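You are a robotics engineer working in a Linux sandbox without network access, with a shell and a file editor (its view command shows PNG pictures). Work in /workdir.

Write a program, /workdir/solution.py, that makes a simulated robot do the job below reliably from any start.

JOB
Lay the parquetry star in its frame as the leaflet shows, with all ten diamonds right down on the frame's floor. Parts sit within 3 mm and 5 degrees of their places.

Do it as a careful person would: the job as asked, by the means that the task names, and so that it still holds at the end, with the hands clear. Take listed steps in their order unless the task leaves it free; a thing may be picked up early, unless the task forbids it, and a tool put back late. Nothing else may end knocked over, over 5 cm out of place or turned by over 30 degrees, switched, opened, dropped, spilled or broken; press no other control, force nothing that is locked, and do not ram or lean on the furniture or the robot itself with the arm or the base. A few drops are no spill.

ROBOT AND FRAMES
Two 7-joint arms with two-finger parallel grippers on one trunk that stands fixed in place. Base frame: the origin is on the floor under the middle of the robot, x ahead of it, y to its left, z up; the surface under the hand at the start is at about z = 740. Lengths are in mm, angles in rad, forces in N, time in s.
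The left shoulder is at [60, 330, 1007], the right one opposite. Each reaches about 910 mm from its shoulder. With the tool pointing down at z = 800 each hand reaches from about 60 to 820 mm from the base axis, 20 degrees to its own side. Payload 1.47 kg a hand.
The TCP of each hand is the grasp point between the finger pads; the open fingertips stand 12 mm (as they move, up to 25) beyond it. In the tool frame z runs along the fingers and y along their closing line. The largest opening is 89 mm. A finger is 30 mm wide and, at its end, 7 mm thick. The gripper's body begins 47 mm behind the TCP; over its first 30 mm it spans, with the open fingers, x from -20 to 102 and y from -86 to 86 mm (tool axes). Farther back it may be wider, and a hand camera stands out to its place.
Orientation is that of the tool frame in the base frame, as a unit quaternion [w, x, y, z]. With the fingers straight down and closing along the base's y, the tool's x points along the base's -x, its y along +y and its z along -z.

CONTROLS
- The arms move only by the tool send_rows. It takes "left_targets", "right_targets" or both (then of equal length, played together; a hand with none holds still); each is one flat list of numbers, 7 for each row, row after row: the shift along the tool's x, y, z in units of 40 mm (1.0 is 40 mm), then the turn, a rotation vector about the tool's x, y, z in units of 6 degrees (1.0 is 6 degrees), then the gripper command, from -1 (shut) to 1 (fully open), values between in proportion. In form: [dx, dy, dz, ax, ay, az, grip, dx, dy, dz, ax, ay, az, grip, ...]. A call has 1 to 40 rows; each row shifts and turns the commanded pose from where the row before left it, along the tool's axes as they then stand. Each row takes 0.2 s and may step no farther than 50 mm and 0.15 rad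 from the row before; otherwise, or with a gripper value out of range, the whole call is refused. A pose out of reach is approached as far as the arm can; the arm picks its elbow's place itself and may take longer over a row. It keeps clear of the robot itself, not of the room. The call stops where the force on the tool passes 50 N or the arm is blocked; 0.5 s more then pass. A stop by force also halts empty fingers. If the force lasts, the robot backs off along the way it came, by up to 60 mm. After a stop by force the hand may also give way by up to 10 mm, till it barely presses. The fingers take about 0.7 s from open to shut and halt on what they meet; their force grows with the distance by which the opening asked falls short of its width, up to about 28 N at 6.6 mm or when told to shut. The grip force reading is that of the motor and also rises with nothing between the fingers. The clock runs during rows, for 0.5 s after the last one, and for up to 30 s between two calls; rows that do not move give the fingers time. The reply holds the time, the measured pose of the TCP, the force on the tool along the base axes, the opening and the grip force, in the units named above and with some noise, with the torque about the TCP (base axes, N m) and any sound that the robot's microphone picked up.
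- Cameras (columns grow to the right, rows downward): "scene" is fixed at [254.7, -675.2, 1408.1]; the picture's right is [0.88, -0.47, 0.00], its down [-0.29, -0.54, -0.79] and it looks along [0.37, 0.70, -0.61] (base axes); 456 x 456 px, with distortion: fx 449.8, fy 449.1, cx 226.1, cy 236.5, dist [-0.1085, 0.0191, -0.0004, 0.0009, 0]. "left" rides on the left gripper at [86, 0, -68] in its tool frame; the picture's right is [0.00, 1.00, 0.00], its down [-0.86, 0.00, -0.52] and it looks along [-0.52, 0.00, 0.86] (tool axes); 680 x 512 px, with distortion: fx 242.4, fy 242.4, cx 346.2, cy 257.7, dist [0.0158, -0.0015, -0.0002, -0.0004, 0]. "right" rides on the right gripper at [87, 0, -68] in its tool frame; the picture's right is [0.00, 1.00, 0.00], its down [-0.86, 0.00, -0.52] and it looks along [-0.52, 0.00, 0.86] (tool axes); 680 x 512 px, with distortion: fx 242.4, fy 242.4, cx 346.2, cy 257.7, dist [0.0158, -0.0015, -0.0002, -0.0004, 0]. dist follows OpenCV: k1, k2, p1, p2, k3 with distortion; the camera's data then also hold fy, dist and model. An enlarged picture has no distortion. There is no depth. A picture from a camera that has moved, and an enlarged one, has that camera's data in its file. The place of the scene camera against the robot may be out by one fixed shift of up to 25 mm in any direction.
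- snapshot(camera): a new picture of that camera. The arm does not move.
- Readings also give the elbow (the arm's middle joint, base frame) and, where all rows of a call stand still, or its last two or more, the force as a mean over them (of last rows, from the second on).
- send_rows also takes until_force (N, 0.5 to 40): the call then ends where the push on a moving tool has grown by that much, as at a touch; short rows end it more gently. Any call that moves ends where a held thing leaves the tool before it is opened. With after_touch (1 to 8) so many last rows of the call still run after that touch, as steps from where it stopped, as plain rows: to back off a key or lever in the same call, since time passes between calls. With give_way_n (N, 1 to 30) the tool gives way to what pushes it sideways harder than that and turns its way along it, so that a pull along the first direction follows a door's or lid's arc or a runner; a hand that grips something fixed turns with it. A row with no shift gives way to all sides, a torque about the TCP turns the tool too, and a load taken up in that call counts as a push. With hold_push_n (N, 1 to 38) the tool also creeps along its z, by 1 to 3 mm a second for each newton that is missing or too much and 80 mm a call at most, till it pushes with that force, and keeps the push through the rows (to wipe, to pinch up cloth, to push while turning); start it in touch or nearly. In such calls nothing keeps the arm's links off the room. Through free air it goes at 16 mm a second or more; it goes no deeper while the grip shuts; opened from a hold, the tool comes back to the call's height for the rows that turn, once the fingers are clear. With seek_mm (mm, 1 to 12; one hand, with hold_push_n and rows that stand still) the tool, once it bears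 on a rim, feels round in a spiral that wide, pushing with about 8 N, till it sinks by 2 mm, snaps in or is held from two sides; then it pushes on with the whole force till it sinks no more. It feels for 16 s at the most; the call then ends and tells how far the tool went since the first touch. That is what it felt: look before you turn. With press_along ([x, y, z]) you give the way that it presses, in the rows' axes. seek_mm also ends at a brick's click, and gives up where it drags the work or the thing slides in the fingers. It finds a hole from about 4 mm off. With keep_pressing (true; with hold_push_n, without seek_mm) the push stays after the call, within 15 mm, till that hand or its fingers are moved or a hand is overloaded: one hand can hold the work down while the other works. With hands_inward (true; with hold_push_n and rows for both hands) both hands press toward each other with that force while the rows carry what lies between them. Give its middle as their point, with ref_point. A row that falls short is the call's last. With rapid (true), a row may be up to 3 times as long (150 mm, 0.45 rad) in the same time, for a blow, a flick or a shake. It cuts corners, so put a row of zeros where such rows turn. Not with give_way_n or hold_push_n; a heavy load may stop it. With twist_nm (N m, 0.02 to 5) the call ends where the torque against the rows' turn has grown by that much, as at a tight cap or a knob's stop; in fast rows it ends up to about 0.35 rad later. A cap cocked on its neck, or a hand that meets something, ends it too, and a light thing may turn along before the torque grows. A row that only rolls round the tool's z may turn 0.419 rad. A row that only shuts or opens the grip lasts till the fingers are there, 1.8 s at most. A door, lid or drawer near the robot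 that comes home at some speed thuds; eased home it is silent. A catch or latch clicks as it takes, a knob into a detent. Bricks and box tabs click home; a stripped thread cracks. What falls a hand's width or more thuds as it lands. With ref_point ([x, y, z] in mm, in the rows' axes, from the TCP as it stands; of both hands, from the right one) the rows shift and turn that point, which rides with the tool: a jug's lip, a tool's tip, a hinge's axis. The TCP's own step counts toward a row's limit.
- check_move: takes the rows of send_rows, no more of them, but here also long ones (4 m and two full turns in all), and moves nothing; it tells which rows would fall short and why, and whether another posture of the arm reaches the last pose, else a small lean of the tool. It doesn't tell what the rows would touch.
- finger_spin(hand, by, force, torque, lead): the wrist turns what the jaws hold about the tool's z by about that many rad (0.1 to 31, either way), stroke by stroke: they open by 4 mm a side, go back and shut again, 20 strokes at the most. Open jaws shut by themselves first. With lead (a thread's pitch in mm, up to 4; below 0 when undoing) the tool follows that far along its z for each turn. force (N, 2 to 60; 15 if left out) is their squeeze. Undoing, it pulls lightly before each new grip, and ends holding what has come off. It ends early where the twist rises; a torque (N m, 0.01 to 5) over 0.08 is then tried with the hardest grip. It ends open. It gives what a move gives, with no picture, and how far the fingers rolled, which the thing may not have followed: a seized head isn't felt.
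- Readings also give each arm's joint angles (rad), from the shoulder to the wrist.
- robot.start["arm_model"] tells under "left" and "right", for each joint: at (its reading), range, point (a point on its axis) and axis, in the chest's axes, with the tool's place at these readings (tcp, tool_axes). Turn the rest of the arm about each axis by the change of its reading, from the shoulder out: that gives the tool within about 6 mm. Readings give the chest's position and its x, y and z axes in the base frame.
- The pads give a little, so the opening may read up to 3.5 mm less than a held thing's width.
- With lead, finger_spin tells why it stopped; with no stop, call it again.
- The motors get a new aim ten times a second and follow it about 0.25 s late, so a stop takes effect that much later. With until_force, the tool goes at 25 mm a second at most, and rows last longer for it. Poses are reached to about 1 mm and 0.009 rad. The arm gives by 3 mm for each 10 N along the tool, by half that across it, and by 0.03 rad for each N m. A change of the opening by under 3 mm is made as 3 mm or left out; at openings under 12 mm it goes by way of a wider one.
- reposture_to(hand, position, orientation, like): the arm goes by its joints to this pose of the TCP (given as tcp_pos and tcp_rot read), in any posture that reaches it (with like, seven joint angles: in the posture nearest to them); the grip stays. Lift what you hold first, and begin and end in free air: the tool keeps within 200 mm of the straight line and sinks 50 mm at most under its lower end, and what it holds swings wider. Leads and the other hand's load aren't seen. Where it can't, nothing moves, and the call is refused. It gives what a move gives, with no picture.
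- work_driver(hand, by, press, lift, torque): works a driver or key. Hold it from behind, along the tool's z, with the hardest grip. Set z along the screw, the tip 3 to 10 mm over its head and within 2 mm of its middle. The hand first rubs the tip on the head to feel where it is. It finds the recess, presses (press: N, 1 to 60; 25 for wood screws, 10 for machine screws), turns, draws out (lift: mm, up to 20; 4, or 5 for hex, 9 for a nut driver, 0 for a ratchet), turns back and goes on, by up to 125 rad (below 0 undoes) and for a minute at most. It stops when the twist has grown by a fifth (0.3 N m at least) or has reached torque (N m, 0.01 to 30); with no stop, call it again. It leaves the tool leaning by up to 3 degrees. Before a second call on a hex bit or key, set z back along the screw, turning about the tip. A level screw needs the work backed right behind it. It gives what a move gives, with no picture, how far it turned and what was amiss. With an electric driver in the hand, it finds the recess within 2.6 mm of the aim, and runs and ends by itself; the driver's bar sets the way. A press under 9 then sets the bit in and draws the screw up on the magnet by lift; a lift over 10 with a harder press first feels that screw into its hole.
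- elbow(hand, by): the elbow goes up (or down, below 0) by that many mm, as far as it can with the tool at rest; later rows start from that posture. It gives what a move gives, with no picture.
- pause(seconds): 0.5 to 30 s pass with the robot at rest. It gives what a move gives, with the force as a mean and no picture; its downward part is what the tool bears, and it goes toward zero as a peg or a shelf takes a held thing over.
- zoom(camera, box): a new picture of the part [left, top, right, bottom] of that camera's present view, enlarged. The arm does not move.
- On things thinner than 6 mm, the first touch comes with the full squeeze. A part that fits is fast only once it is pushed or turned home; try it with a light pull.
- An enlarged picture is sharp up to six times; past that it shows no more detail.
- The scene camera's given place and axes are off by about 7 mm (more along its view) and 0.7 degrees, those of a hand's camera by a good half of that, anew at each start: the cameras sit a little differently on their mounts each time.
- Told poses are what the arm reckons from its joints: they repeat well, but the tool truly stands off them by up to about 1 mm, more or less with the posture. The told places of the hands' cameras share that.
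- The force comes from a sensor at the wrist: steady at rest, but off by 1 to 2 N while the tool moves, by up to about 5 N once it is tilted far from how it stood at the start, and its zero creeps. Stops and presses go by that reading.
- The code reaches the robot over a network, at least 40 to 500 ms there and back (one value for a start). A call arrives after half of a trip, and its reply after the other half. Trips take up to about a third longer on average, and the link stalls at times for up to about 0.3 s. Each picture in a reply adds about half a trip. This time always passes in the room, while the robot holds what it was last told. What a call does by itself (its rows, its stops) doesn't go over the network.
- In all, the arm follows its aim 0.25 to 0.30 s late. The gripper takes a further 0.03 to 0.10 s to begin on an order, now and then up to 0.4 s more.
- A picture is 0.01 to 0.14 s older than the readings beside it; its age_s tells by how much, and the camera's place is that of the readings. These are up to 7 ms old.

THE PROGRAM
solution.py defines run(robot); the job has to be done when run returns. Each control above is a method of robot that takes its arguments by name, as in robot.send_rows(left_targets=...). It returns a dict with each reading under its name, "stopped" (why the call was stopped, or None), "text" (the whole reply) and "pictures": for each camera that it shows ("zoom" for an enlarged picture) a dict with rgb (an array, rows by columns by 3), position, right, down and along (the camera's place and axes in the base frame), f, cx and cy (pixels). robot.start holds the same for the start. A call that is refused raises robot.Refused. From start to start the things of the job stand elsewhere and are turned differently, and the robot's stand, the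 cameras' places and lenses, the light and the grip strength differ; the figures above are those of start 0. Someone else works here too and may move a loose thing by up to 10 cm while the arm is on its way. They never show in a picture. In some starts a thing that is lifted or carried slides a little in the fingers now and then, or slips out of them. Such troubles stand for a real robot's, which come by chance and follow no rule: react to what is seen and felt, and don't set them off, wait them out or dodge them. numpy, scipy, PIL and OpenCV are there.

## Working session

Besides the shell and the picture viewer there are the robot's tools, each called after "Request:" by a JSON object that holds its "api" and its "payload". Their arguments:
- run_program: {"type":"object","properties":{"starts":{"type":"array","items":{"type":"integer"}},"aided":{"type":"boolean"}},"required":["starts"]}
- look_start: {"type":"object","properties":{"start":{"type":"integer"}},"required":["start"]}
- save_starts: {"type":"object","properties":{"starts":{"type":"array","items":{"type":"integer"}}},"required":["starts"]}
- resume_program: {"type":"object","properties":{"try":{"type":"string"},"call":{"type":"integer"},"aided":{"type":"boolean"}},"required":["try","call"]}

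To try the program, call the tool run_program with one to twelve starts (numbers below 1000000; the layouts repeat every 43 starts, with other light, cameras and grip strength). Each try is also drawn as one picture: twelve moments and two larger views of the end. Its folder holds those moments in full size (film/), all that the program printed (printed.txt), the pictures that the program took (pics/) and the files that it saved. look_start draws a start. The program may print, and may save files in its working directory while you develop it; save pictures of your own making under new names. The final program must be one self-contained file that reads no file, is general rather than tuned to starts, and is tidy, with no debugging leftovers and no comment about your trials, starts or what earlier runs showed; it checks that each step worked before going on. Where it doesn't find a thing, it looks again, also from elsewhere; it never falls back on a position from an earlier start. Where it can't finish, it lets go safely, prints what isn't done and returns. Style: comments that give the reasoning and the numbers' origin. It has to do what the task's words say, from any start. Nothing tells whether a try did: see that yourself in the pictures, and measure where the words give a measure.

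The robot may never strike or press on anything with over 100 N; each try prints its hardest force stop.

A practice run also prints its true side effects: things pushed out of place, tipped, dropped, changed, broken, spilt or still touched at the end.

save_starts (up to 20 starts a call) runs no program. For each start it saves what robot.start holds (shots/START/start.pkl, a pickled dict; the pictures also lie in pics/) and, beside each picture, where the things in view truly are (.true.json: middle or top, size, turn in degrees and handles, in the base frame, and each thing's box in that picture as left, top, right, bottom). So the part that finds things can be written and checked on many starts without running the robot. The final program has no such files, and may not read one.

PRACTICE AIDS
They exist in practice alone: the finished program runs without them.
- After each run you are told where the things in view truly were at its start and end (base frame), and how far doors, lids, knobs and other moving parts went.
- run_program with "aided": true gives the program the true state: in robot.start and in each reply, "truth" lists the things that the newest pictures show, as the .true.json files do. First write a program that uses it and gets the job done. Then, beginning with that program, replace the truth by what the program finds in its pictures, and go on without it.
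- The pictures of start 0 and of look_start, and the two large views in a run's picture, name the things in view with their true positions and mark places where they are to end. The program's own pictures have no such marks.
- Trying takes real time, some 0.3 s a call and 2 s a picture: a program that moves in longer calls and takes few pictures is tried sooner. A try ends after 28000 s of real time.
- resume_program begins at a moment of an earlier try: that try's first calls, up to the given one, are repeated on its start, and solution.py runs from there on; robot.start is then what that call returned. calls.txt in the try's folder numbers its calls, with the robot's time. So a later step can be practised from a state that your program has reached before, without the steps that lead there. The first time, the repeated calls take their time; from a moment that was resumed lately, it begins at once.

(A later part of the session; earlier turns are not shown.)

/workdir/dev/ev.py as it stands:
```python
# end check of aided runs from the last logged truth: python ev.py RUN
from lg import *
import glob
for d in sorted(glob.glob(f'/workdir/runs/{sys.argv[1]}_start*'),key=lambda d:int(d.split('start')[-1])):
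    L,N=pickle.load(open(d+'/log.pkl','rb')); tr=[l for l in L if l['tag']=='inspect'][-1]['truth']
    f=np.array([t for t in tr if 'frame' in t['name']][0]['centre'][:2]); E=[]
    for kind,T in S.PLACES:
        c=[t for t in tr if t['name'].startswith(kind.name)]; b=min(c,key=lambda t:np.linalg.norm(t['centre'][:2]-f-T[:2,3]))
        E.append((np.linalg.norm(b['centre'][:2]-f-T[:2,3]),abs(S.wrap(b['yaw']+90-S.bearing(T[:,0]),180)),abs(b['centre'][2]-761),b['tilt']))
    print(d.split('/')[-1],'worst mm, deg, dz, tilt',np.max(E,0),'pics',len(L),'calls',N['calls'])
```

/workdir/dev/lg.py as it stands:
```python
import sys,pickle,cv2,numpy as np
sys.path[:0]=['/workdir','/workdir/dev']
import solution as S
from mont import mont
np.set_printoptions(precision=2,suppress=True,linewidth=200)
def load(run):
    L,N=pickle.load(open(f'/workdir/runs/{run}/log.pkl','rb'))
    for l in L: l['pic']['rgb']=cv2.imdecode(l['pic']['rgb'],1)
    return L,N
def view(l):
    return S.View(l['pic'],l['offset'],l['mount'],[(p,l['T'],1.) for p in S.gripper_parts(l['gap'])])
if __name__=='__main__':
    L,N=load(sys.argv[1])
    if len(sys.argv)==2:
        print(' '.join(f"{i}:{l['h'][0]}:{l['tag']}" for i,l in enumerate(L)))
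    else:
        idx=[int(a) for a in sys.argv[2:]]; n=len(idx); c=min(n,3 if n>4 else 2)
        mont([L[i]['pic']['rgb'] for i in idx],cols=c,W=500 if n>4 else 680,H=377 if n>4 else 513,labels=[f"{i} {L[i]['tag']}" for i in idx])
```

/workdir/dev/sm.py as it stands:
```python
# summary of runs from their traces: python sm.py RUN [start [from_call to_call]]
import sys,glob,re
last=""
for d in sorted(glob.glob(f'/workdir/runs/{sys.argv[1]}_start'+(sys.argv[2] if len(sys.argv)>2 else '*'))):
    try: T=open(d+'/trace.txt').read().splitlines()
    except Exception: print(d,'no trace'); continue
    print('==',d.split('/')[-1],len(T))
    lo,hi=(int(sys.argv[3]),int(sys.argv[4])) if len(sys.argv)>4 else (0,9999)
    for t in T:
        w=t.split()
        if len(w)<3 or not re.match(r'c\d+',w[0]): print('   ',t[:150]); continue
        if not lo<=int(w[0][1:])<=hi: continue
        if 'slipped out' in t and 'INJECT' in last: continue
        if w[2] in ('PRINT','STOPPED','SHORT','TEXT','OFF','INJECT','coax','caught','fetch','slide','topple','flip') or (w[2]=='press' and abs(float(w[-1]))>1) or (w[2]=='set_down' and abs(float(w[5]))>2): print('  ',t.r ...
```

Request:
{"api": "run_program", "payload": {"starts": [67,68,69,70,71,72,73,74,75,76,77,78], "aided": true}}

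```text
start 67: the program ran to its end; ended at 646 s after 355 calls; force stops 0; side effects: none; picture: runs/030_start67/film.png
truly, at the start (base frame, mm): broad diamond middle [500.0, 186.0, 750.0], turned -75.0 degrees; broad diamond middle [500.0, 311.0, 750.0], turned -116.0 degrees; broad diamond middle [611.0, 197.0, 750.0], turned -88.0 degrees; broad diamond middle [720.0, 177.0, 750.0], turned -104.0 degrees; broad diamond middle [618.0, 330.0, 750.0], turned -84.0 degrees; slim diamond middle [457.0, -201.0, 750.0], turned -77.0 degrees; slim diamond middle [440.0, -292.0, 750.0], turned -130.0 degrees; slim diamond middle [597.0, -167.0, 750.0], turned -73.0 degrees; slim diamond middle [603.0, -262.0, 750.0], turned -113.0 degrees; slim diamond middle [718.0, -316.0, 750.0], turned 62.0 degrees; ten-sided frame middle [585.0, 0.0, 752.0], turned -90.0 degrees; drawer front middle [535.0, -415.0, 808.0], turned 0.0 degrees; divider middle [595.0, -415.0, 800.0], turned 0.0 degrees; divider middle [645.0, -415.0, 800.0], turned 0.0 degrees
truly, at the end (base frame, mm): broad diamond middle [626.0, 0.0, 761.0], turned -90.0 degrees; broad diamond middle [553.0, -24.0, 761.0], turned 126.0 degrees; broad diamond middle [598.0, 38.0, 761.0], turned -18.0 degrees; broad diamond middle [598.0, -38.0, 761.0], turned 18.0 degrees; broad diamond middle [553.0, 24.0, 761.0], turned -126.0 degrees; slim diamond middle [638.0, 38.0, 761.0], turned -144.0 degrees; slim diamond middle [521.0, -1.0, 761.0], turned -180.0 degrees; slim diamond middle [566.0, 62.0, 761.0], turned -72.0 degrees; slim diamond middle [565.0, -62.0, 761.0], turned -108.0 degrees; slim diamond middle [639.0, -38.0, 761.0], turned 144.0 degrees; brass finial middle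 [488.0, 540.0, 895.0], turned -180.0 degrees; drawer front middle [535.0, -415.0, 808.0], turned 0.0 degrees; spindle middle [534.0, 540.0, 816.0], turned -180.0 degrees; divider middle [595.0, -415.0, 800.0], turned 0.0 degrees; top rail middle [600.0, 540.0, 868.0], turned 180.0 degrees; spindle middle [578.0, 540.0, 816.0], turned 180.0 degrees
Trying again: the diamond slipped out of the fingers
Trying again: the fingers did not close on the sides of the diamond
Trying again: the diamond slipped out of the fingers
Trying again: the diamond slipped out of the fingers
The star is laid.

start 68: the program ran to its end; ended at 520 s after 305 calls; force stops 0; side effects: none; picture: runs/030_start68/film.png
truly, at the start (base frame, mm): broad diamond middle [512.0, 183.0, 750.0], turned -95.0 degrees; broad diamond middle [417.0, 273.0, 750.0], turned -104.0 degrees; broad diamond middle [620.0, 211.0, 750.0], turned -88.0 degrees; broad diamond middle [724.0, 187.0, 750.0], turned -98.0 degrees; broad diamond middle [711.0, 313.0, 750.0], turned -73.0 degrees; slim diamond middle [435.0, -175.0, 750.0], turned -53.0 degrees; slim diamond middle [601.0, -325.0, 750.0], turned -113.0 degrees; slim diamond middle [590.0, -226.0, 750.0], turned -85.0 degrees; slim diamond middle [703.0, -158.0, 750.0], turned -87.0 degrees; slim diamond middle [714.0, -235.0, 750.0], turned -89.0 degrees; lower drawer side middle [570.0, -630.0, 755.0], turned -90.0 degrees; drawer front middle [535.0, -415.0, 808.0], turned 0.0 degrees; brass finial middle [488.0, 540.0, 895.0], turned -180.0 degrees; ten-sided frame middle [585.0, 0.0, 752.0], turned -90.0 degrees; divider middle [595.0, -415.0, 800.0], turned 0.0 degrees; divider middle [645.0, -415.0, 800.0],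 turned 0.0 degrees
truly, at the end (base frame, mm): broad diamond middle [626.0, 0.0, 761.0], turned -90.0 degrees; broad diamond middle [552.0, 24.0, 761.0], turned -126.0 degrees; broad diamond middle [598.0, 38.0, 761.0], turned -18.0 degrees; broad diamond middle [552.0, -23.0, 761.0], turned -54.0 degrees; broad diamond middle [598.0, -38.0, 761.0], turned 18.0 degrees; slim diamond middle [638.0, 39.0, 761.0], turned 36.0 degrees; slim diamond middle [639.0, -39.0, 761.0], turned -36.0 degrees; slim diamond middle [566.0, 63.0, 761.0], turned -72.0 degrees; slim diamond middle [520.0, 1.0, 761.0], turned 180.0 degrees; slim diamond middle [565.0, -61.0, 761.0], turned -108.0 degrees; brass finial middle [488.0, 540.0, 895.0], turned -180.0 degrees; drawer front middle [535.0, -415.0, 808.0], turned 0.0 degrees; spindle middle [534.0, 540.0, 816.0], turned -180.0 degrees; divider middle [595.0, -415.0, 800.0], turned 0.0 degrees; top rail middle [600.0, 540.0, 868.0], turned 180.0 degrees; spindle middle [578.0, 540.0, 816.0], turned 180.0 degrees
Trying again: no slim diamond can be taken
The star is laid.

start 69: the program ran to its end; ended at 589 s after 316 calls; force stops 0; side effects: none; picture: runs/030_start69/film.png
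truly, at the start (base frame, mm): broad diamond middle [510.0, 183.0, 750.0], turned -82.0 degrees; broad diamond middle [461.0, 285.0, 750.0], turned -63.0 degrees; broad diamond middle [603.0, 265.0, 750.0], turned -84.0 degrees; broad diamond middle [698.0, 182.0, 750.0], turned -98.0 degrees; broad diamond middle [718.0, 274.0, 750.0], turned -92.0 degrees; slim diamond middle [495.0, -182.0, 750.0], turned -60.0 degrees; slim diamond middle [402.0, -266.0, 750.0], turned -98.0 degrees; slim diamond middle [568.0, -279.0, 750.0], turned -69.0 degrees; slim diamond middle [660.0, -195.0, 750.0], turned -114.0 degrees; slim diamond middle [698.0, -316.0, 750.0], turned -89.0 degrees; ten-sided frame middle [585.0, 0.0, 752.0], turned -90.0 degrees; brass finial middle [488.0, 540.0, 895.0], turned -180.0 degrees; drawer front middle [535.0, -415.0, 808.0], turned 0.0 degrees; divider middle [595.0, -415.0, 800.0], turned 0.0 degrees; spindle middle [534.0, 540.0, 816.0], turned -180.0 degrees; top rail middle [600.0, 540.0, 868.0], turned 180.0 degrees
truly, at the end (base frame, mm): broad diamond middle [626.0, 0.0, 761.0], turned -90.0 degrees; broad diamond middle [598.0, 37.0, 761.0], turned -18.0 degrees; broad diamond middle [552.0, -24.0, 761.0], turned -54.0 degrees; broad diamond middle [553.0, 24.0, 761.0], turned -126.0 degrees; broad diamond middle [598.0, -38.0, 761.0], turned 18.0 degrees; slim diamond middle [639.0, 38.0, 761.0], turned 36.0 degrees; slim diamond middle [566.0, -62.0, 761.0], turned -108.0 degrees; slim diamond middle [566.0, 63.0, 761.0], turned -73.0 degrees; slim diamond middle [520.0, 0.0, 761.0], turned 180.0 degrees; slim diamond middle [638.0, -38.0, 761.0], turned -36.0 degrees; brass finial middle [488.0, 540.0, 895.0],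 turned -180.0 degrees; drawer front middle [535.0, -415.0, 808.0], turned 0.0 degrees; spindle middle [534.0, 540.0, 816.0], turned -180.0 degrees; divider middle [595.0, -415.0, 800.0], turned 0.0 degrees; top rail middle [600.0, 540.0, 868.0], turned 180.0 degrees; spindle middle [578.0, 540.0, 816.0], turned 180.0 degrees
Trying again: the fingers did not close on the sides of the diamond
Trying again: the diamond slipped out of the fingers
The star is laid.

start 70: the program ran to its end; ended at 661 s after 317 calls; force stops 0; side effects: none; picture: runs/030_start70/film.png
truly, at the start (base frame, mm): broad diamond middle [488.0, 228.0, 750.0], turned -93.0 degrees; broad diamond middle [573.0, 372.0, 750.0], turned -118.0 degrees; broad diamond middle [650.0, 228.0, 750.0], turned -85.0 degrees; broad diamond middle [755.0, 218.0, 750.0], turned -96.0 degrees; broad diamond middle [686.0, 379.0, 750.0], turned -96.0 degrees; slim diamond middle [525.0, -125.0, 750.0], turned -80.0 degrees; slim diamond middle [553.0, -219.0, 750.0], turned -78.0 degrees; slim diamond middle [643.0, -139.0, 750.0], turned -112.0 degrees; slim diamond middle [761.0, -162.0, 750.0], turned -96.0 degrees; slim diamond middle [670.0, -250.0, 750.0], turned -97.0 degrees; ten-sided frame middle [635.0, 50.0, 752.0], turned -90.0 degrees; drawer front middle [585.0, -365.0, 808.0], turned 0.0 degrees; divider middle [645.0, -365.0, 800.0], turned 0.0 degrees; divider middle [695.0, -365.0, 800.0], turned 0.0 degrees; slotted block middle [670.0, -365.0, 755.0], turned 0.0 degrees; drawer back middle [745.0, -365.0, 808.0], turned 0.0 degrees
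truly, at the end (base frame, mm): broad diamond middle [603.0, 27.0, 761.0], turned -54.0 degrees; broad diamond middle [647.0, 11.0, 761.0], turned -162.0 degrees; broad diamond middle [648.0, 88.0, 761.0], turned -18.0 degrees; broad diamond middle [603.0, 74.0, 761.0], turned -126.0 degrees; broad diamond middle [675.0, 50.0, 761.0], turned -90.0 degrees; slim diamond middle [688.0, 88.0, 761.0], turned -144.0 degrees; slim diamond middle [616.0, 112.0, 761.0], turned -72.0 degrees; slim diamond middle [570.0, 50.0, 761.0], turned -180.0 degrees; slim diamond middle [615.0, -12.0, 761.0], turned -108.0 degrees; slim diamond middle [688.0, 12.0, 761.0], turned -36.0 degrees; drawer front middle [585.0, -365.0, 808.0], turned 0.0 degrees; brass finial middle [538.0, 590.0, 895.0], turned -180.0 degrees; divider middle [645.0, -365.0, 800.0], turned 0.0 degrees; spindle middle [584.0, 590.0, 816.0], turned -180.0 degrees; divider middle [695.0, -365.0, 800.0], turned 0.0 degrees; top rail middle [650.0, 590.0, 868.0], turned 180.0 degrees
Trying again: the diamond slipped out of the fingers
Trying again: the fingers did not close on the sides of the diamond
Trying again: the diamond slipped out of the fingers
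The star is laid.

start 71: the program ran to its end; ended at 550 s after 327 calls; force stops 0; side effects: none; picture: runs/030_start71/film.png
truly, at the start (base frame, mm): broad diamond middle [506.0, 168.0, 750.0], turned -58.0 degrees; broad diamond middle [493.0, 294.0, 750.0], turned -129.0 degrees; broad diamond middle [657.0, 264.0, 750.0], turned -86.0 degrees; broad diamond middle [687.0, 184.0, 750.0], turned -94.0 degrees; broad diamond middle [770.0, 296.0, 750.0], turned -87.0 degrees; slim diamond middle [508.0, -184.0, 750.0], turned -106.0 degrees; slim diamond middle [531.0, -258.0, 750.0], turned -95.0 degrees; slim diamond middle [663.0, -263.0, 750.0], turned -82.0 degrees; slim diamond middle [763.0, -179.0, 750.0], turned -110.0 degrees; slim diamond middle [747.0, -324.0, 750.0], turned -82.0 degrees; brass finial middle [538.0, 540.0, 895.0], turned -180.0 degrees; spindle middle [584.0, 540.0, 816.0], turned -180.0 degrees; ten-sided frame middle [635.0, 0.0, 752.0], turned -90.0 degrees; top rail middle [650.0, 540.0, 868.0], turned 180.0 degrees; spindle middle [628.0, 540.0, 816.0], turned 180.0 degrees; drawer front middle [585.0, -415.0, 808.0], turned 0.0 degrees
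truly, at the end (base frame, mm): broad diamond middle [676.0, 1.0, 761.0], turned -90.0 degrees; broad diamond middle [603.0, -23.0, 761.0], turned 126.0 degrees; broad diamond middle [648.0, 38.0, 761.0], turned -18.0 degrees; broad diamond middle [603.0, 24.0, 761.0], turned -126.0 degrees; broad diamond middle [647.0, -38.0, 761.0], turned 18.0 degrees; slim diamond middle [689.0, 38.0, 761.0], turned -144.0 degrees; slim diamond middle [570.0, 0.0, 761.0], turned 0.0 degrees; slim diamond middle [615.0, 62.0, 761.0], turned -72.0 degrees; slim diamond middle [615.0, -62.0, 761.0], turned -108.0 degrees; slim diamond middle [687.0, -38.0, 761.0], turned 144.0 degrees; brass finial middle [538.0, 540.0, 895.0], turned -180.0 degrees; drawer front middle [585.0, -415.0, 808.0], turned 0.0 degrees; spindle middle [584.0, 540.0, 816.0], turned -180.0 degrees; divider middle [645.0, -415.0, 800.0], turned 0.0 degrees; top rail middle [650.0, 540.0, 868.0], turned 180.0 degrees; spindle middle [628.0, 540.0, 816.0], turned 180.0 degrees
Trying again: the fingers did not close on the sides of the diamond
The star is laid.

start 72: the program ran to its end; ended at 489 s after 297 calls; force stops 0; side effects: none; picture: runs/030_start72/film.png
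truly, at the start (base frame, mm): broad diamond middle [517.0, 221.0, 750.0], turned -81.0 degrees; broad diamond middle [517.0, 371.0, 750.0], turned -73.0 degrees; broad diamond middle [625.0, 234.0, 750.0], turned -90.0 degrees; broad diamond middle [720.0, 230.0, 750.0], turned -99.0 degrees; broad diamond middle [654.0, 386.0, 750.0], turned -56.0 degrees; slim diamond middle [502.0, -134.0, 750.0], turned -61.0 degrees; slim diamond middle [429.0, -214.0, 750.0], turned -82.0 degrees; slim diamond middle [615.0, -147.0, 750.0], turned -100.0 degrees; slim diamond middle [720.0, -130.0, 750.0], turned -99.0 degrees; slim diamond middle [694.0, -249.0, 750.0], turned -51.0 degrees; drawer front middle [535.0, -365.0, 808.0], turned 0.0 degrees; divider middle [595.0, -365.0, 800.0], turned 0.0 degrees; divider middle [645.0, -365.0, 800.0], turned 0.0 degrees; ten-sided frame middle [585.0, 50.0, 752.0], turned -90.0 degrees; slotted block middle [620.0, -365.0, 755.0], turned 0.0 degrees; brass finial middle [488.0, 590.0, 895.0], turned -180.0 degrees
truly, at the end (base frame, mm): broad diamond middle [553.0, 74.0, 761.0], turned -126.0 degrees; broad diamond middle [553.0, 27.0, 761.0], turned -54.0 degrees; broad diamond middle [626.0, 50.0, 761.0], turned -90.0 degrees; broad diamond middle [598.0, 12.0, 761.0], turned 18.0 degrees; broad diamond middle [598.0, 88.0, 761.0], turned -18.0 degrees; slim diamond middle [565.0, 112.0, 761.0], turned -72.0 degrees; slim diamond middle [638.0, 88.0, 761.0], turned -144.0 degrees; slim diamond middle [520.0, 50.0, 761.0], turned 0.0 degrees; slim diamond middle [566.0, -12.0, 761.0], turned -108.0 degrees; slim diamond middle [638.0, 12.0, 761.0], turned -36.0 degrees; drawer front middle [535.0, -365.0, 808.0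], turned 0.0 degrees; brass finial middle [488.0, 590.0, 895.0], turned -180.0 degrees; divider middle [595.0, -365.0, 800.0], turned 0.0 degrees; spindle middle [534.0, 590.0, 816.0], turned -180.0 degrees; divider middle [645.0, -365.0, 800.0], turned 0.0 degrees; slotted block middle [620.0, -365.0, 755.0], turned 0.0 degrees
The star is laid.

start 73: the program ran to its end; ended at 530 s after 311 calls; force stops 0; side effects: none; picture: runs/030_start73/film.png
truly, at the start (base frame, mm): broad diamond middle [512.0, 275.0, 750.0], turned -80.0 degrees; broad diamond middle [433.0, 388.0, 750.0], turned -102.0 degrees; broad diamond middle [611.0, 375.0, 750.0], turned -61.0 degrees; broad diamond middle [700.0, 275.0, 750.0], turned -104.0 degrees; broad diamond middle [721.0, 421.0, 750.0], turned -79.0 degrees; slim diamond middle [498.0, -106.0, 750.0], turned -75.0 degrees; slim diamond middle [505.0, -182.0, 750.0], turned -95.0 degrees; slim diamond middle [611.0, -104.0, 750.0], turned -15.0 degrees; slim diamond middle [717.0, -104.0, 750.0], turned -104.0 degrees; slim diamond middle [703.0, -188.0, 750.0], turned -70.0 degrees; ten-sided frame middle [585.0, 100.0, 752.0], turned -90.0 degrees; drawer front middle [535.0, -315.0, 808.0], turned 0.0 degrees; divider middle [595.0, -315.0, 800.0], turned 0.0 degrees; top rail middle [600.0, 640.0, 868.0], turned 180.0 degrees; divider middle [645.0, -315.0, 800.0], turned 0.0 degrees; spindle middle [534.0, 640.0, 816.0], turned -180.0 degrees
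truly, at the end (base frame, mm): broad diamond middle [626.0, 101.0, 761.0], turned -90.0 degrees; broad diamond middle [552.0, 77.0, 761.0], turned -54.0 degrees; broad diamond middle [598.0, 139.0, 761.0], turned -18.0 degrees; broad diamond middle [553.0, 124.0, 761.0], turned -126.0 degrees; broad diamond middle [597.0, 63.0, 761.0], turned 18.0 degrees; slim diamond middle [565.0, 162.0, 761.0], turned -72.0 degrees; slim diamond middle [520.0, 101.0, 761.0], turned 0.0 degrees; slim diamond middle [639.0, 138.0, 761.0], turned 36.0 degrees; slim diamond middle [565.0, 39.0, 761.0], turned -108.0 degrees; slim diamond middle [638.0, 62.0, 761.0], turned 144.0 degrees; drawer front middle [535.0, -315.0, 808.0], turned 0.0 degrees; divider middle [595.0, -315.0, 800.0], turned 0.0 degrees; divider middle [645.0, -315.0, 800.0], turned 0.0 degrees; slotted block middle [620.0, -315.0, 755.0], turned 0.0 degrees; lower drawer side middle [570.0, -530.0, 755.0], turned -90.0 degrees; spindle middle [534.0, 640.0, 816.0], turned -180.0 degrees
Trying again: the fingers did not close on the sides of the diamond
The star is laid.

start 74: the program ran to its end; ended at 535 s after 306 calls; force stops 0; side effects: none; picture: runs/030_start74/film.png
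truly, at the start (base frame, mm): broad diamond middle [498.0, 195.0, 750.0], turned -94.0 degrees; broad diamond middle [529.0, 303.0, 750.0], turned -87.0 degrees; broad diamond middle [613.0, 201.0, 750.0], turned -100.0 degrees; broad diamond middle [717.0, 194.0, 750.0], turned -92.0 degrees; broad diamond middle [661.0, 289.0, 750.0], turned -94.0 degrees; slim diamond middle [503.0, -203.0, 750.0], turned -74.0 degrees; slim diamond middle [608.0, -291.0, 750.0], turned -117.0 degrees; slim diamond middle [625.0, -228.0, 750.0], turned -86.0 degrees; slim diamond middle [676.0, -161.0, 750.0], turned -81.0 degrees; slim diamond middle [720.0, -275.0, 750.0], turned -83.0 degrees; drawer front middle [535.0, -415.0, 808.0], turned 0.0 degrees; ten-sided frame middle [585.0, 0.0, 752.0], turned -90.0 degrees; divider middle [595.0, -415.0, 800.0], turned 0.0 degrees; brass finial middle [488.0, 540.0, 895.0], turned -180.0 degrees; divider middle [645.0, -415.0, 800.0], turned 0.0 degrees; slotted block middle [620.0, -415.0, 755.0], turned 0.0 degrees
truly, at the end (base frame, mm): broad diamond middle [626.0, 0.0, 761.0], turned -90.0 degrees; broad diamond middle [598.0, 38.0, 761.0], turned -18.0 degrees; broad diamond middle [553.0, 24.0, 761.0], turned -126.0 degrees; broad diamond middle [598.0, -38.0, 761.0], turned 18.0 degrees; broad diamond middle [553.0, -23.0, 761.0], turned -54.0 degrees; slim diamond middle [638.0, 38.0, 761.0], turned -144.0 degrees; slim diamond middle [565.0, -61.0, 761.0], turned -108.0 degrees; slim diamond middle [521.0, 0.0, 761.0], turned 0.0 degrees; slim diamond middle [566.0, 62.0, 761.0], turned -72.0 degrees; slim diamond middle [638.0, -39.0, 761.0], turned 144.0 degrees; brass finial middle [488.0, 540.0, 895.0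], turned -180.0 degrees; drawer front middle [535.0, -415.0, 808.0], turned 0.0 degrees; spindle middle [534.0, 540.0, 816.0], turned -180.0 degrees; divider middle [595.0, -415.0, 800.0], turned 0.0 degrees; top rail middle [600.0, 540.0, 868.0], turned 180.0 degrees; spindle middle [578.0, 540.0, 816.0], turned 180.0 degrees
Trying again: the fingers did not close on the sides of the diamond
The star is laid.

start 75: the program ran to its end; ended at 573 s after 313 calls; force stops 0; side effects: none; picture: runs/030_start75/film.png
truly, at the start (base frame, mm): broad diamond middle [422.0, 159.0, 750.0], turned -91.0 degrees; broad diamond middle [512.0, 319.0, 750.0], turned -64.0 degrees; broad diamond middle [605.0, 179.0, 750.0], turned -87.0 degrees; broad diamond middle [720.0, 165.0, 750.0], turned -103.0 degrees; broad diamond middle [709.0, 305.0, 750.0], turned -180.0 degrees; slim diamond middle [500.0, -212.0, 750.0], turned -94.0 degrees; slim diamond middle [606.0, -327.0, 750.0], turned -93.0 degrees; slim diamond middle [615.0, -169.0, 750.0], turned -90.0 degrees; slim diamond middle [721.0, -173.0, 750.0], turned -99.0 degrees; slim diamond middle [695.0, -258.0, 750.0], turned -66.0 degrees; drawer front middle [535.0, -415.0, 808.0], turned 0.0 degrees; divider middle [595.0, -415.0, 800.0], turned 0.0 degrees; divider middle [645.0, -415.0, 800.0], turned 0.0 degrees; ten-sided frame middle [585.0, 0.0, 752.0], turned -90.0 degrees; slotted block middle [620.0, -415.0, 755.0], turned 0.0 degrees; brass finial middle [488.0, 540.0, 895.0], turned -180.0 degrees
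truly, at the end (base frame, mm): broad diamond middle [553.0, -24.0, 761.0], turned -54.0 degrees; broad diamond middle [598.0, 38.0, 761.0], turned -18.0 degrees; broad diamond middle [626.0, 0.0, 761.0], turned -90.0 degrees; broad diamond middle [553.0, 23.0, 761.0], turned -126.0 degrees; broad diamond middle [598.0, -39.0, 761.0], turned -162.0 degrees; slim diamond middle [638.0, 38.0, 761.0], turned -144.0 degrees; slim diamond middle [638.0, -38.0, 761.0], turned -36.0 degrees; slim diamond middle [566.0, 61.0, 761.0], turned -72.0 degrees; slim diamond middle [520.0, 0.0, 761.0], turned -179.0 degrees; slim diamond middle [566.0, -63.0, 761.0], turned 72.0 degrees; brass finial middle [488.0, 540.0, 895.0], turned -180.0 degrees; drawer front middle [535.0, -415.0, 808.0], turned 0.0 degrees; spindle middle [534.0, 540.0, 816.0], turned -180.0 degrees; divider middle [595.0, -415.0, 800.0], turned 0.0 degrees; top rail middle [600.0, 540.0, 868.0], turned 180.0 degrees; spindle middle [578.0, 540.0, 816.0], turned 180.0 degrees
The star is laid.

start 76: the program ran to its end; ended at 530 s after 333 calls; force stops 0; side effects: none; picture: runs/030_start76/film.png
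truly, at the start (base frame, mm): broad diamond middle [523.0, 90.0, 750.0], turned -91.0 degrees; broad diamond middle [600.0, 227.0, 750.0], turned -86.0 degrees; broad diamond middle [626.0, 140.0, 750.0], turned -91.0 degrees; broad diamond middle [728.0, 80.0, 750.0], turned -108.0 degrees; broad diamond middle [725.0, 168.0, 750.0], turned -90.0 degrees; slim diamond middle [397.0, -157.0, 750.0], turned -77.0 degrees; slim diamond middle [508.0, -405.0, 750.0], turned -122.0 degrees; slim diamond middle [600.0, -318.0, 750.0], turned -76.0 degrees; slim diamond middle [715.0, -272.0, 750.0], turned -103.0 degrees; slim diamond middle [705.0, -364.0, 750.0], turned 153.0 degrees; brass finial middle [488.0, 440.0, 895.0], turned -180.0 degrees; top rail middle [600.0, 440.0, 868.0], turned 180.0 degrees; brass finial middle [712.0, 440.0, 895.0], turned -180.0 degrees; spindle middle [578.0, 440.0, 816.0], turned 180.0 degrees; spindle middle [534.0, 440.0, 816.0], turned -180.0 degrees; spindle middle [622.0, 440.0, 816.0], turned 180.0 degrees
truly, at the end (base frame, mm): broad diamond middle [626.0, -100.0, 761.0], turned -90.0 degrees; broad diamond middle [553.0, -76.0, 761.0], turned -126.0 degrees; broad diamond middle [598.0, -61.0, 761.0], turned -18.0 degrees; broad diamond middle [553.0, -123.0, 761.0], turned -54.0 degrees; broad diamond middle [597.0, -138.0, 761.0], turned 18.0 degrees; slim diamond middle [520.0, -100.0, 761.0], turned -1.0 degrees; slim diamond middle [639.0, -61.0, 761.0], turned -144.0 degrees; slim diamond middle [564.0, -38.0, 761.0], turned -72.0 degrees; slim diamond middle [638.0, -139.0, 761.0], turned 144.0 degrees; slim diamond middle [565.0, -162.0, 761.0], turned 72.0 degrees; brass finial middle [488.0, 440.0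, 895.0], turned -180.0 degrees; spindle middle [534.0, 440.0, 816.0], turned -180.0 degrees; top rail middle [600.0, 440.0, 868.0], turned 180.0 degrees; spindle middle [578.0, 440.0, 816.0], turned 180.0 degrees; drawer front middle [535.0, -515.0, 808.0], turned 0.0 degrees; spindle middle [622.0, 440.0, 816.0], turned 180.0 degrees
The star is laid.

start 77: the program ran to its end; ended at 512 s after 321 calls; force stops 0; side effects: none; picture: runs/030_start77/film.png
truly, at the start (base frame, mm): broad diamond middle [425.0, 172.0, 750.0], turned -70.0 degrees; broad diamond middle [463.0, 301.0, 750.0], turned -91.0 degrees; broad diamond middle [620.0, 236.0, 750.0], turned -99.0 degrees; broad diamond middle [720.0, 180.0, 750.0], turned -99.0 degrees; broad diamond middle [631.0, 326.0, 750.0], turned -105.0 degrees; slim diamond middle [501.0, -202.0, 750.0], turned -65.0 degrees; slim diamond middle [588.0, -312.0, 750.0], turned -106.0 degrees; slim diamond middle [615.0, -225.0, 750.0], turned -92.0 degrees; slim diamond middle [712.0, -175.0, 750.0], turned -92.0 degrees; slim diamond middle [715.0, -308.0, 750.0], turned -70.0 degrees; brass finial middle [488.0, 540.0, 895.0], turned -180.0 degrees; top rail middle [600.0, 540.0, 868.0], turned 180.0 degrees; spindle middle [534.0, 540.0, 816.0], turned -180.0 degrees; spindle middle [578.0, 540.0, 816.0], turned 180.0 degrees; spindle middle [622.0, 540.0, 816.0], turned 180.0 degrees; gallery base middle [600.0, 540.0, 816.0], turned -180.0 degrees
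truly, at the end (base frame, mm): broad diamond middle [598.0, 39.0, 761.0], turned -18.0 degrees; broad diamond middle [625.0, 1.0, 761.0], turned -90.0 degrees; broad diamond middle [552.0, -23.0, 761.0], turned -54.0 degrees; broad diamond middle [597.0, -38.0, 761.0], turned 18.0 degrees; broad diamond middle [553.0, 24.0, 761.0], turned -126.0 degrees; slim diamond middle [639.0, 38.0, 761.0], turned -144.0 degrees; slim diamond middle [565.0, -62.0, 761.0], turned -108.0 degrees; slim diamond middle [566.0, 63.0, 761.0], turned -72.0 degrees; slim diamond middle [520.0, 1.0, 761.0], turned -180.0 degrees; slim diamond middle [638.0, -39.0, 761.0], turned -36.0 degrees; brass finial middle [488.0, 540.0, 895.0], turned -180.0 degrees; drawer front middle [535.0, -415.0, 808.0], turned 0.0 degrees; spindle middle [534.0, 540.0, 816.0], turned -180.0 degrees; divider middle [595.0, -415.0, 800.0], turned 0.0 degrees; top rail middle [600.0, 540.0, 868.0], turned 180.0 degrees; spindle middle [578.0, 540.0, 816.0], turned 180.0 degrees
Trying again: the fingers met something on their way down
The star is laid.

start 78: the program ran to its end; ended at 554 s after 303 calls; force stops 0; side effects: none; picture: runs/030_start78/film.png
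truly, at the start (base frame, mm): broad diamond middle [474.0, 219.0, 750.0], turned -160.0 degrees; broad diamond middle [496.0, 347.0, 750.0], turned -58.0 degrees; broad diamond middle [610.0, 328.0, 750.0], turned -112.0 degrees; broad diamond middle [677.0, 225.0, 750.0], turned -110.0 degrees; broad diamond middle [716.0, 319.0, 750.0], turned -89.0 degrees; slim diamond middle [492.0, -116.0, 750.0], turned -77.0 degrees; slim diamond middle [514.0, -227.0, 750.0], turned -82.0 degrees; slim diamond middle [625.0, -178.0, 750.0], turned -86.0 degrees; slim diamond middle [670.0, -124.0, 750.0], turned -94.0 degrees; slim diamond middle [664.0, -239.0, 750.0], turned -64.0 degrees; brass finial middle [488.0, 590.0, 895.0], turned -180.0 degrees; ten-sided frame middle [585.0, 50.0, 752.0], turned -90.0 degrees; drawer front middle [535.0, -365.0, 808.0], turned 0.0 degrees; top rail middle [600.0, 590.0, 868.0], turned 180.0 degrees
truly, at the end (base frame, mm): broad diamond middle [625.0, 51.0, 761.0], turned -90.0 degrees; broad diamond middle [598.0, 89.0, 761.0], turned -18.0 degrees; broad diamond middle [553.0, 74.0, 761.0], turned -126.0 degrees; broad diamond middle [552.0, 27.0, 761.0], turned -54.0 degrees; broad diamond middle [598.0, 12.0, 761.0], turned 18.0 degrees; slim diamond middle [639.0, 89.0, 761.0], turned -144.0 degrees; slim diamond middle [519.0, 50.0, 761.0], turned 0.0 degrees; slim diamond middle [565.0, 113.0, 761.0], turned -72.0 degrees; slim diamond middle [564.0, -12.0, 761.0], turned -109.0 degrees; slim diamond middle [638.0, 11.0, 761.0], turned -36.0 degrees; drawer front middle [535.0, -365.0, 808.0], turned 0.0 degrees; brass finial middle [488.0, 590.0, 895.0], turned -180.0 degrees; divider middle [595.0, -365.0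, 800.0], turned 0.0 degrees; spindle middle [534.0, 590.0, 816.0], turned -180.0 degrees; divider middle [645.0, -365.0, 800.0], turned 0.0 degrees; slotted block middle [620.0, -365.0, 755.0], turned 0.0 degrees
The star is laid.
```

```bash
cd /workdir && python dev/ev.py 030; python dev/sm.py 030 | grep -v " OFF " | grep -v "slipped out\|star is laid\|did not close" | sed 's/; the commanded.*//'
```

```text
030_start67 worst mm, deg, dz, tilt [1.76 0.   0.   0.  ] pics 53 calls 355
030_start68 worst mm, deg, dz, tilt [1.44 0.   0.   0.  ] pics 41 calls 305
030_start69 worst mm, deg, dz, tilt [1.55 1.   0.   0.  ] pics 43 calls 316
030_start70 worst mm, deg, dz, tilt [1.25 0.   0.   0.  ] pics 45 calls 317
030_start71 worst mm, deg, dz, tilt [1.15 0.   0.   0.  ] pics 44 calls 327
030_start72 worst mm, deg, dz, tilt [1.25 0.   0.   0.  ] pics 41 calls 297
030_start73 worst mm, deg, dz, tilt [1.55 0.   0.   0.  ] pics 43 calls 311
030_start74 worst mm, deg, dz, tilt [1.45 0.   0.   0.  ] pics 42 calls 306
030_start75 worst mm, deg, dz, tilt [1.75 1.   0.   0.  ] pics 45 calls 313
030_start76 worst mm, deg, dz, tilt [1.17 1.   0.   0.  ] pics 42 calls 333
030_start77 worst mm, deg, dz, tilt [1.44 0.   0.   0.  ] pics 44 calls 321
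030_start78 worst mm, deg, dz, tilt [1.17 1.   0.   0.  ] pics 40 calls 303
== 030_start67 389
   c43 p9 STOPPED stopped in row 11 (right hand): the held thing left the tool
   c236 p35 STOPPED stopped in row 9 (right hand): the held thing left the tool
   c294 p44 fetch 9 right 16.77 [712.5 -313.5 771.4 -46.1 -12.1 0.1] 0.13
   c306 p45 STOPPED stopped in row 19 (right hand): the held thing left the tool
   c310 p46 fetch 9 right 25.06 [456.2 -28.0 784.6 -84.2 1.1 -0.1] 89.88
== 030_start68 229
   c52 p11 SHORT right hand would fall short: row 3, 4 (row 3: the arm would meet the other arm; short by 21.0 mm and 0.192 rad; anot
   c266 p35 ! no slim diamond can be taken
   c269 p36 fetch 9 right 39.56 [594.4 -317.1 772.1 -40.4 -24.1 0.3] 0.28
== 030_start69 257
   c176 p25 SHORT left hand would fall short: row 3, 4 (row 3: the arm would meet the other arm; short by 21.0 mm and 0.157 rad; anot
   c205 p28 SHORT left hand would fall short: row 3, 4 (row 3: the arm would meet the other arm; short by 22.0 mm and 0.192 rad; anot
   c206 p28 SHORT left hand would fall short: row 3, 4 (row 3: the arm would meet the other arm; short by 22.0 mm and 0.192 rad; anot
   c279 p37 fetch 9 right 20.16 [699.4 -315.2 775.7 -16.4 -0.1 0.1] 0.11
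   c287 p38 STOPPED stopped in row 7 (right hand): the held thing left the tool
== 030_start70 254
   c93 p15 STOPPED stopped in row 5 (left hand): the held thing left the tool
   c164 p25 STOPPED stopped in row 7 (left hand): the held thing left the tool
== 030_start71 249
   c134 p20 fetch 4 left 40.02 [758.9 289.5 771.4 38.9 -23.9 -0.0] 0.07
   c293 p38 slide right 24.46 [743.9 -323.8 784.1 -82.4 0.0 -0.0] ((0 10) (0 20) (0 30))
== 030_start72 237
   c261 p35 slide right 16.55 [691.5 -249.2 785.0 -81.8 0.0 -0.0] ((-10 0) (-20 0) (-30 0) (-40 0))
== 030_start73 245
   c276 p37 slide right 15.39 [704.1 -188.4 784.1 -9.4 -0.0 -0.0] ((-10 0) (-20 10) (-30 20))
== 030_start74 241
   c171 p25 caught [0.4 -0.4 8.2 -0.1 0.0 0.0]
== 030_start75 257
   c241 p35 fetch 8 right 27.55 [684.0 -262.3 771.6 -174.6 24.1 -0.1] 0.14
   c252 p36 set_down [-0.4 -0.4 5.8 0.1 0.1 -0.3]
   c280 p39 slide right 33.00 [604.9 -330.3 783.3 -93.6 0.0 -0.0] ((0 10) (0 20))
== 030_start76 260
   c109 p17 coax 0 [626.0 -103.6 761.0] 0.01 [-0.4 1.8 -1.7]
   c120 p18 fetch 3 left 16.52 [721.0 75.5 771.7 17.9 -12.0 0.0] 0.05
   c159 p22 fetch 4 left 23.49 [717.3 160.0 771.6 35.8 -18.0 -0.0] 0.02
== 030_start77 255
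   c36 p9 ! the fingers met something on their way down
   c248 p34 fetch 8 right 23.56 [581.7 -308.5 770.9 -34.3 -18.1 -0.1] 0.14
   c287 p38 slide right 15.29 [714.4 -310.1 783.9 -10.3 0.0 -0.0] ((-10 0) (-20 0) (-30 0) (-40 0) (-50 0))
== 030_start78 237
   c292 p38 coax 4 [595.9 12.5 761.0] 0.01 [2.0 0.3 1.3]
```

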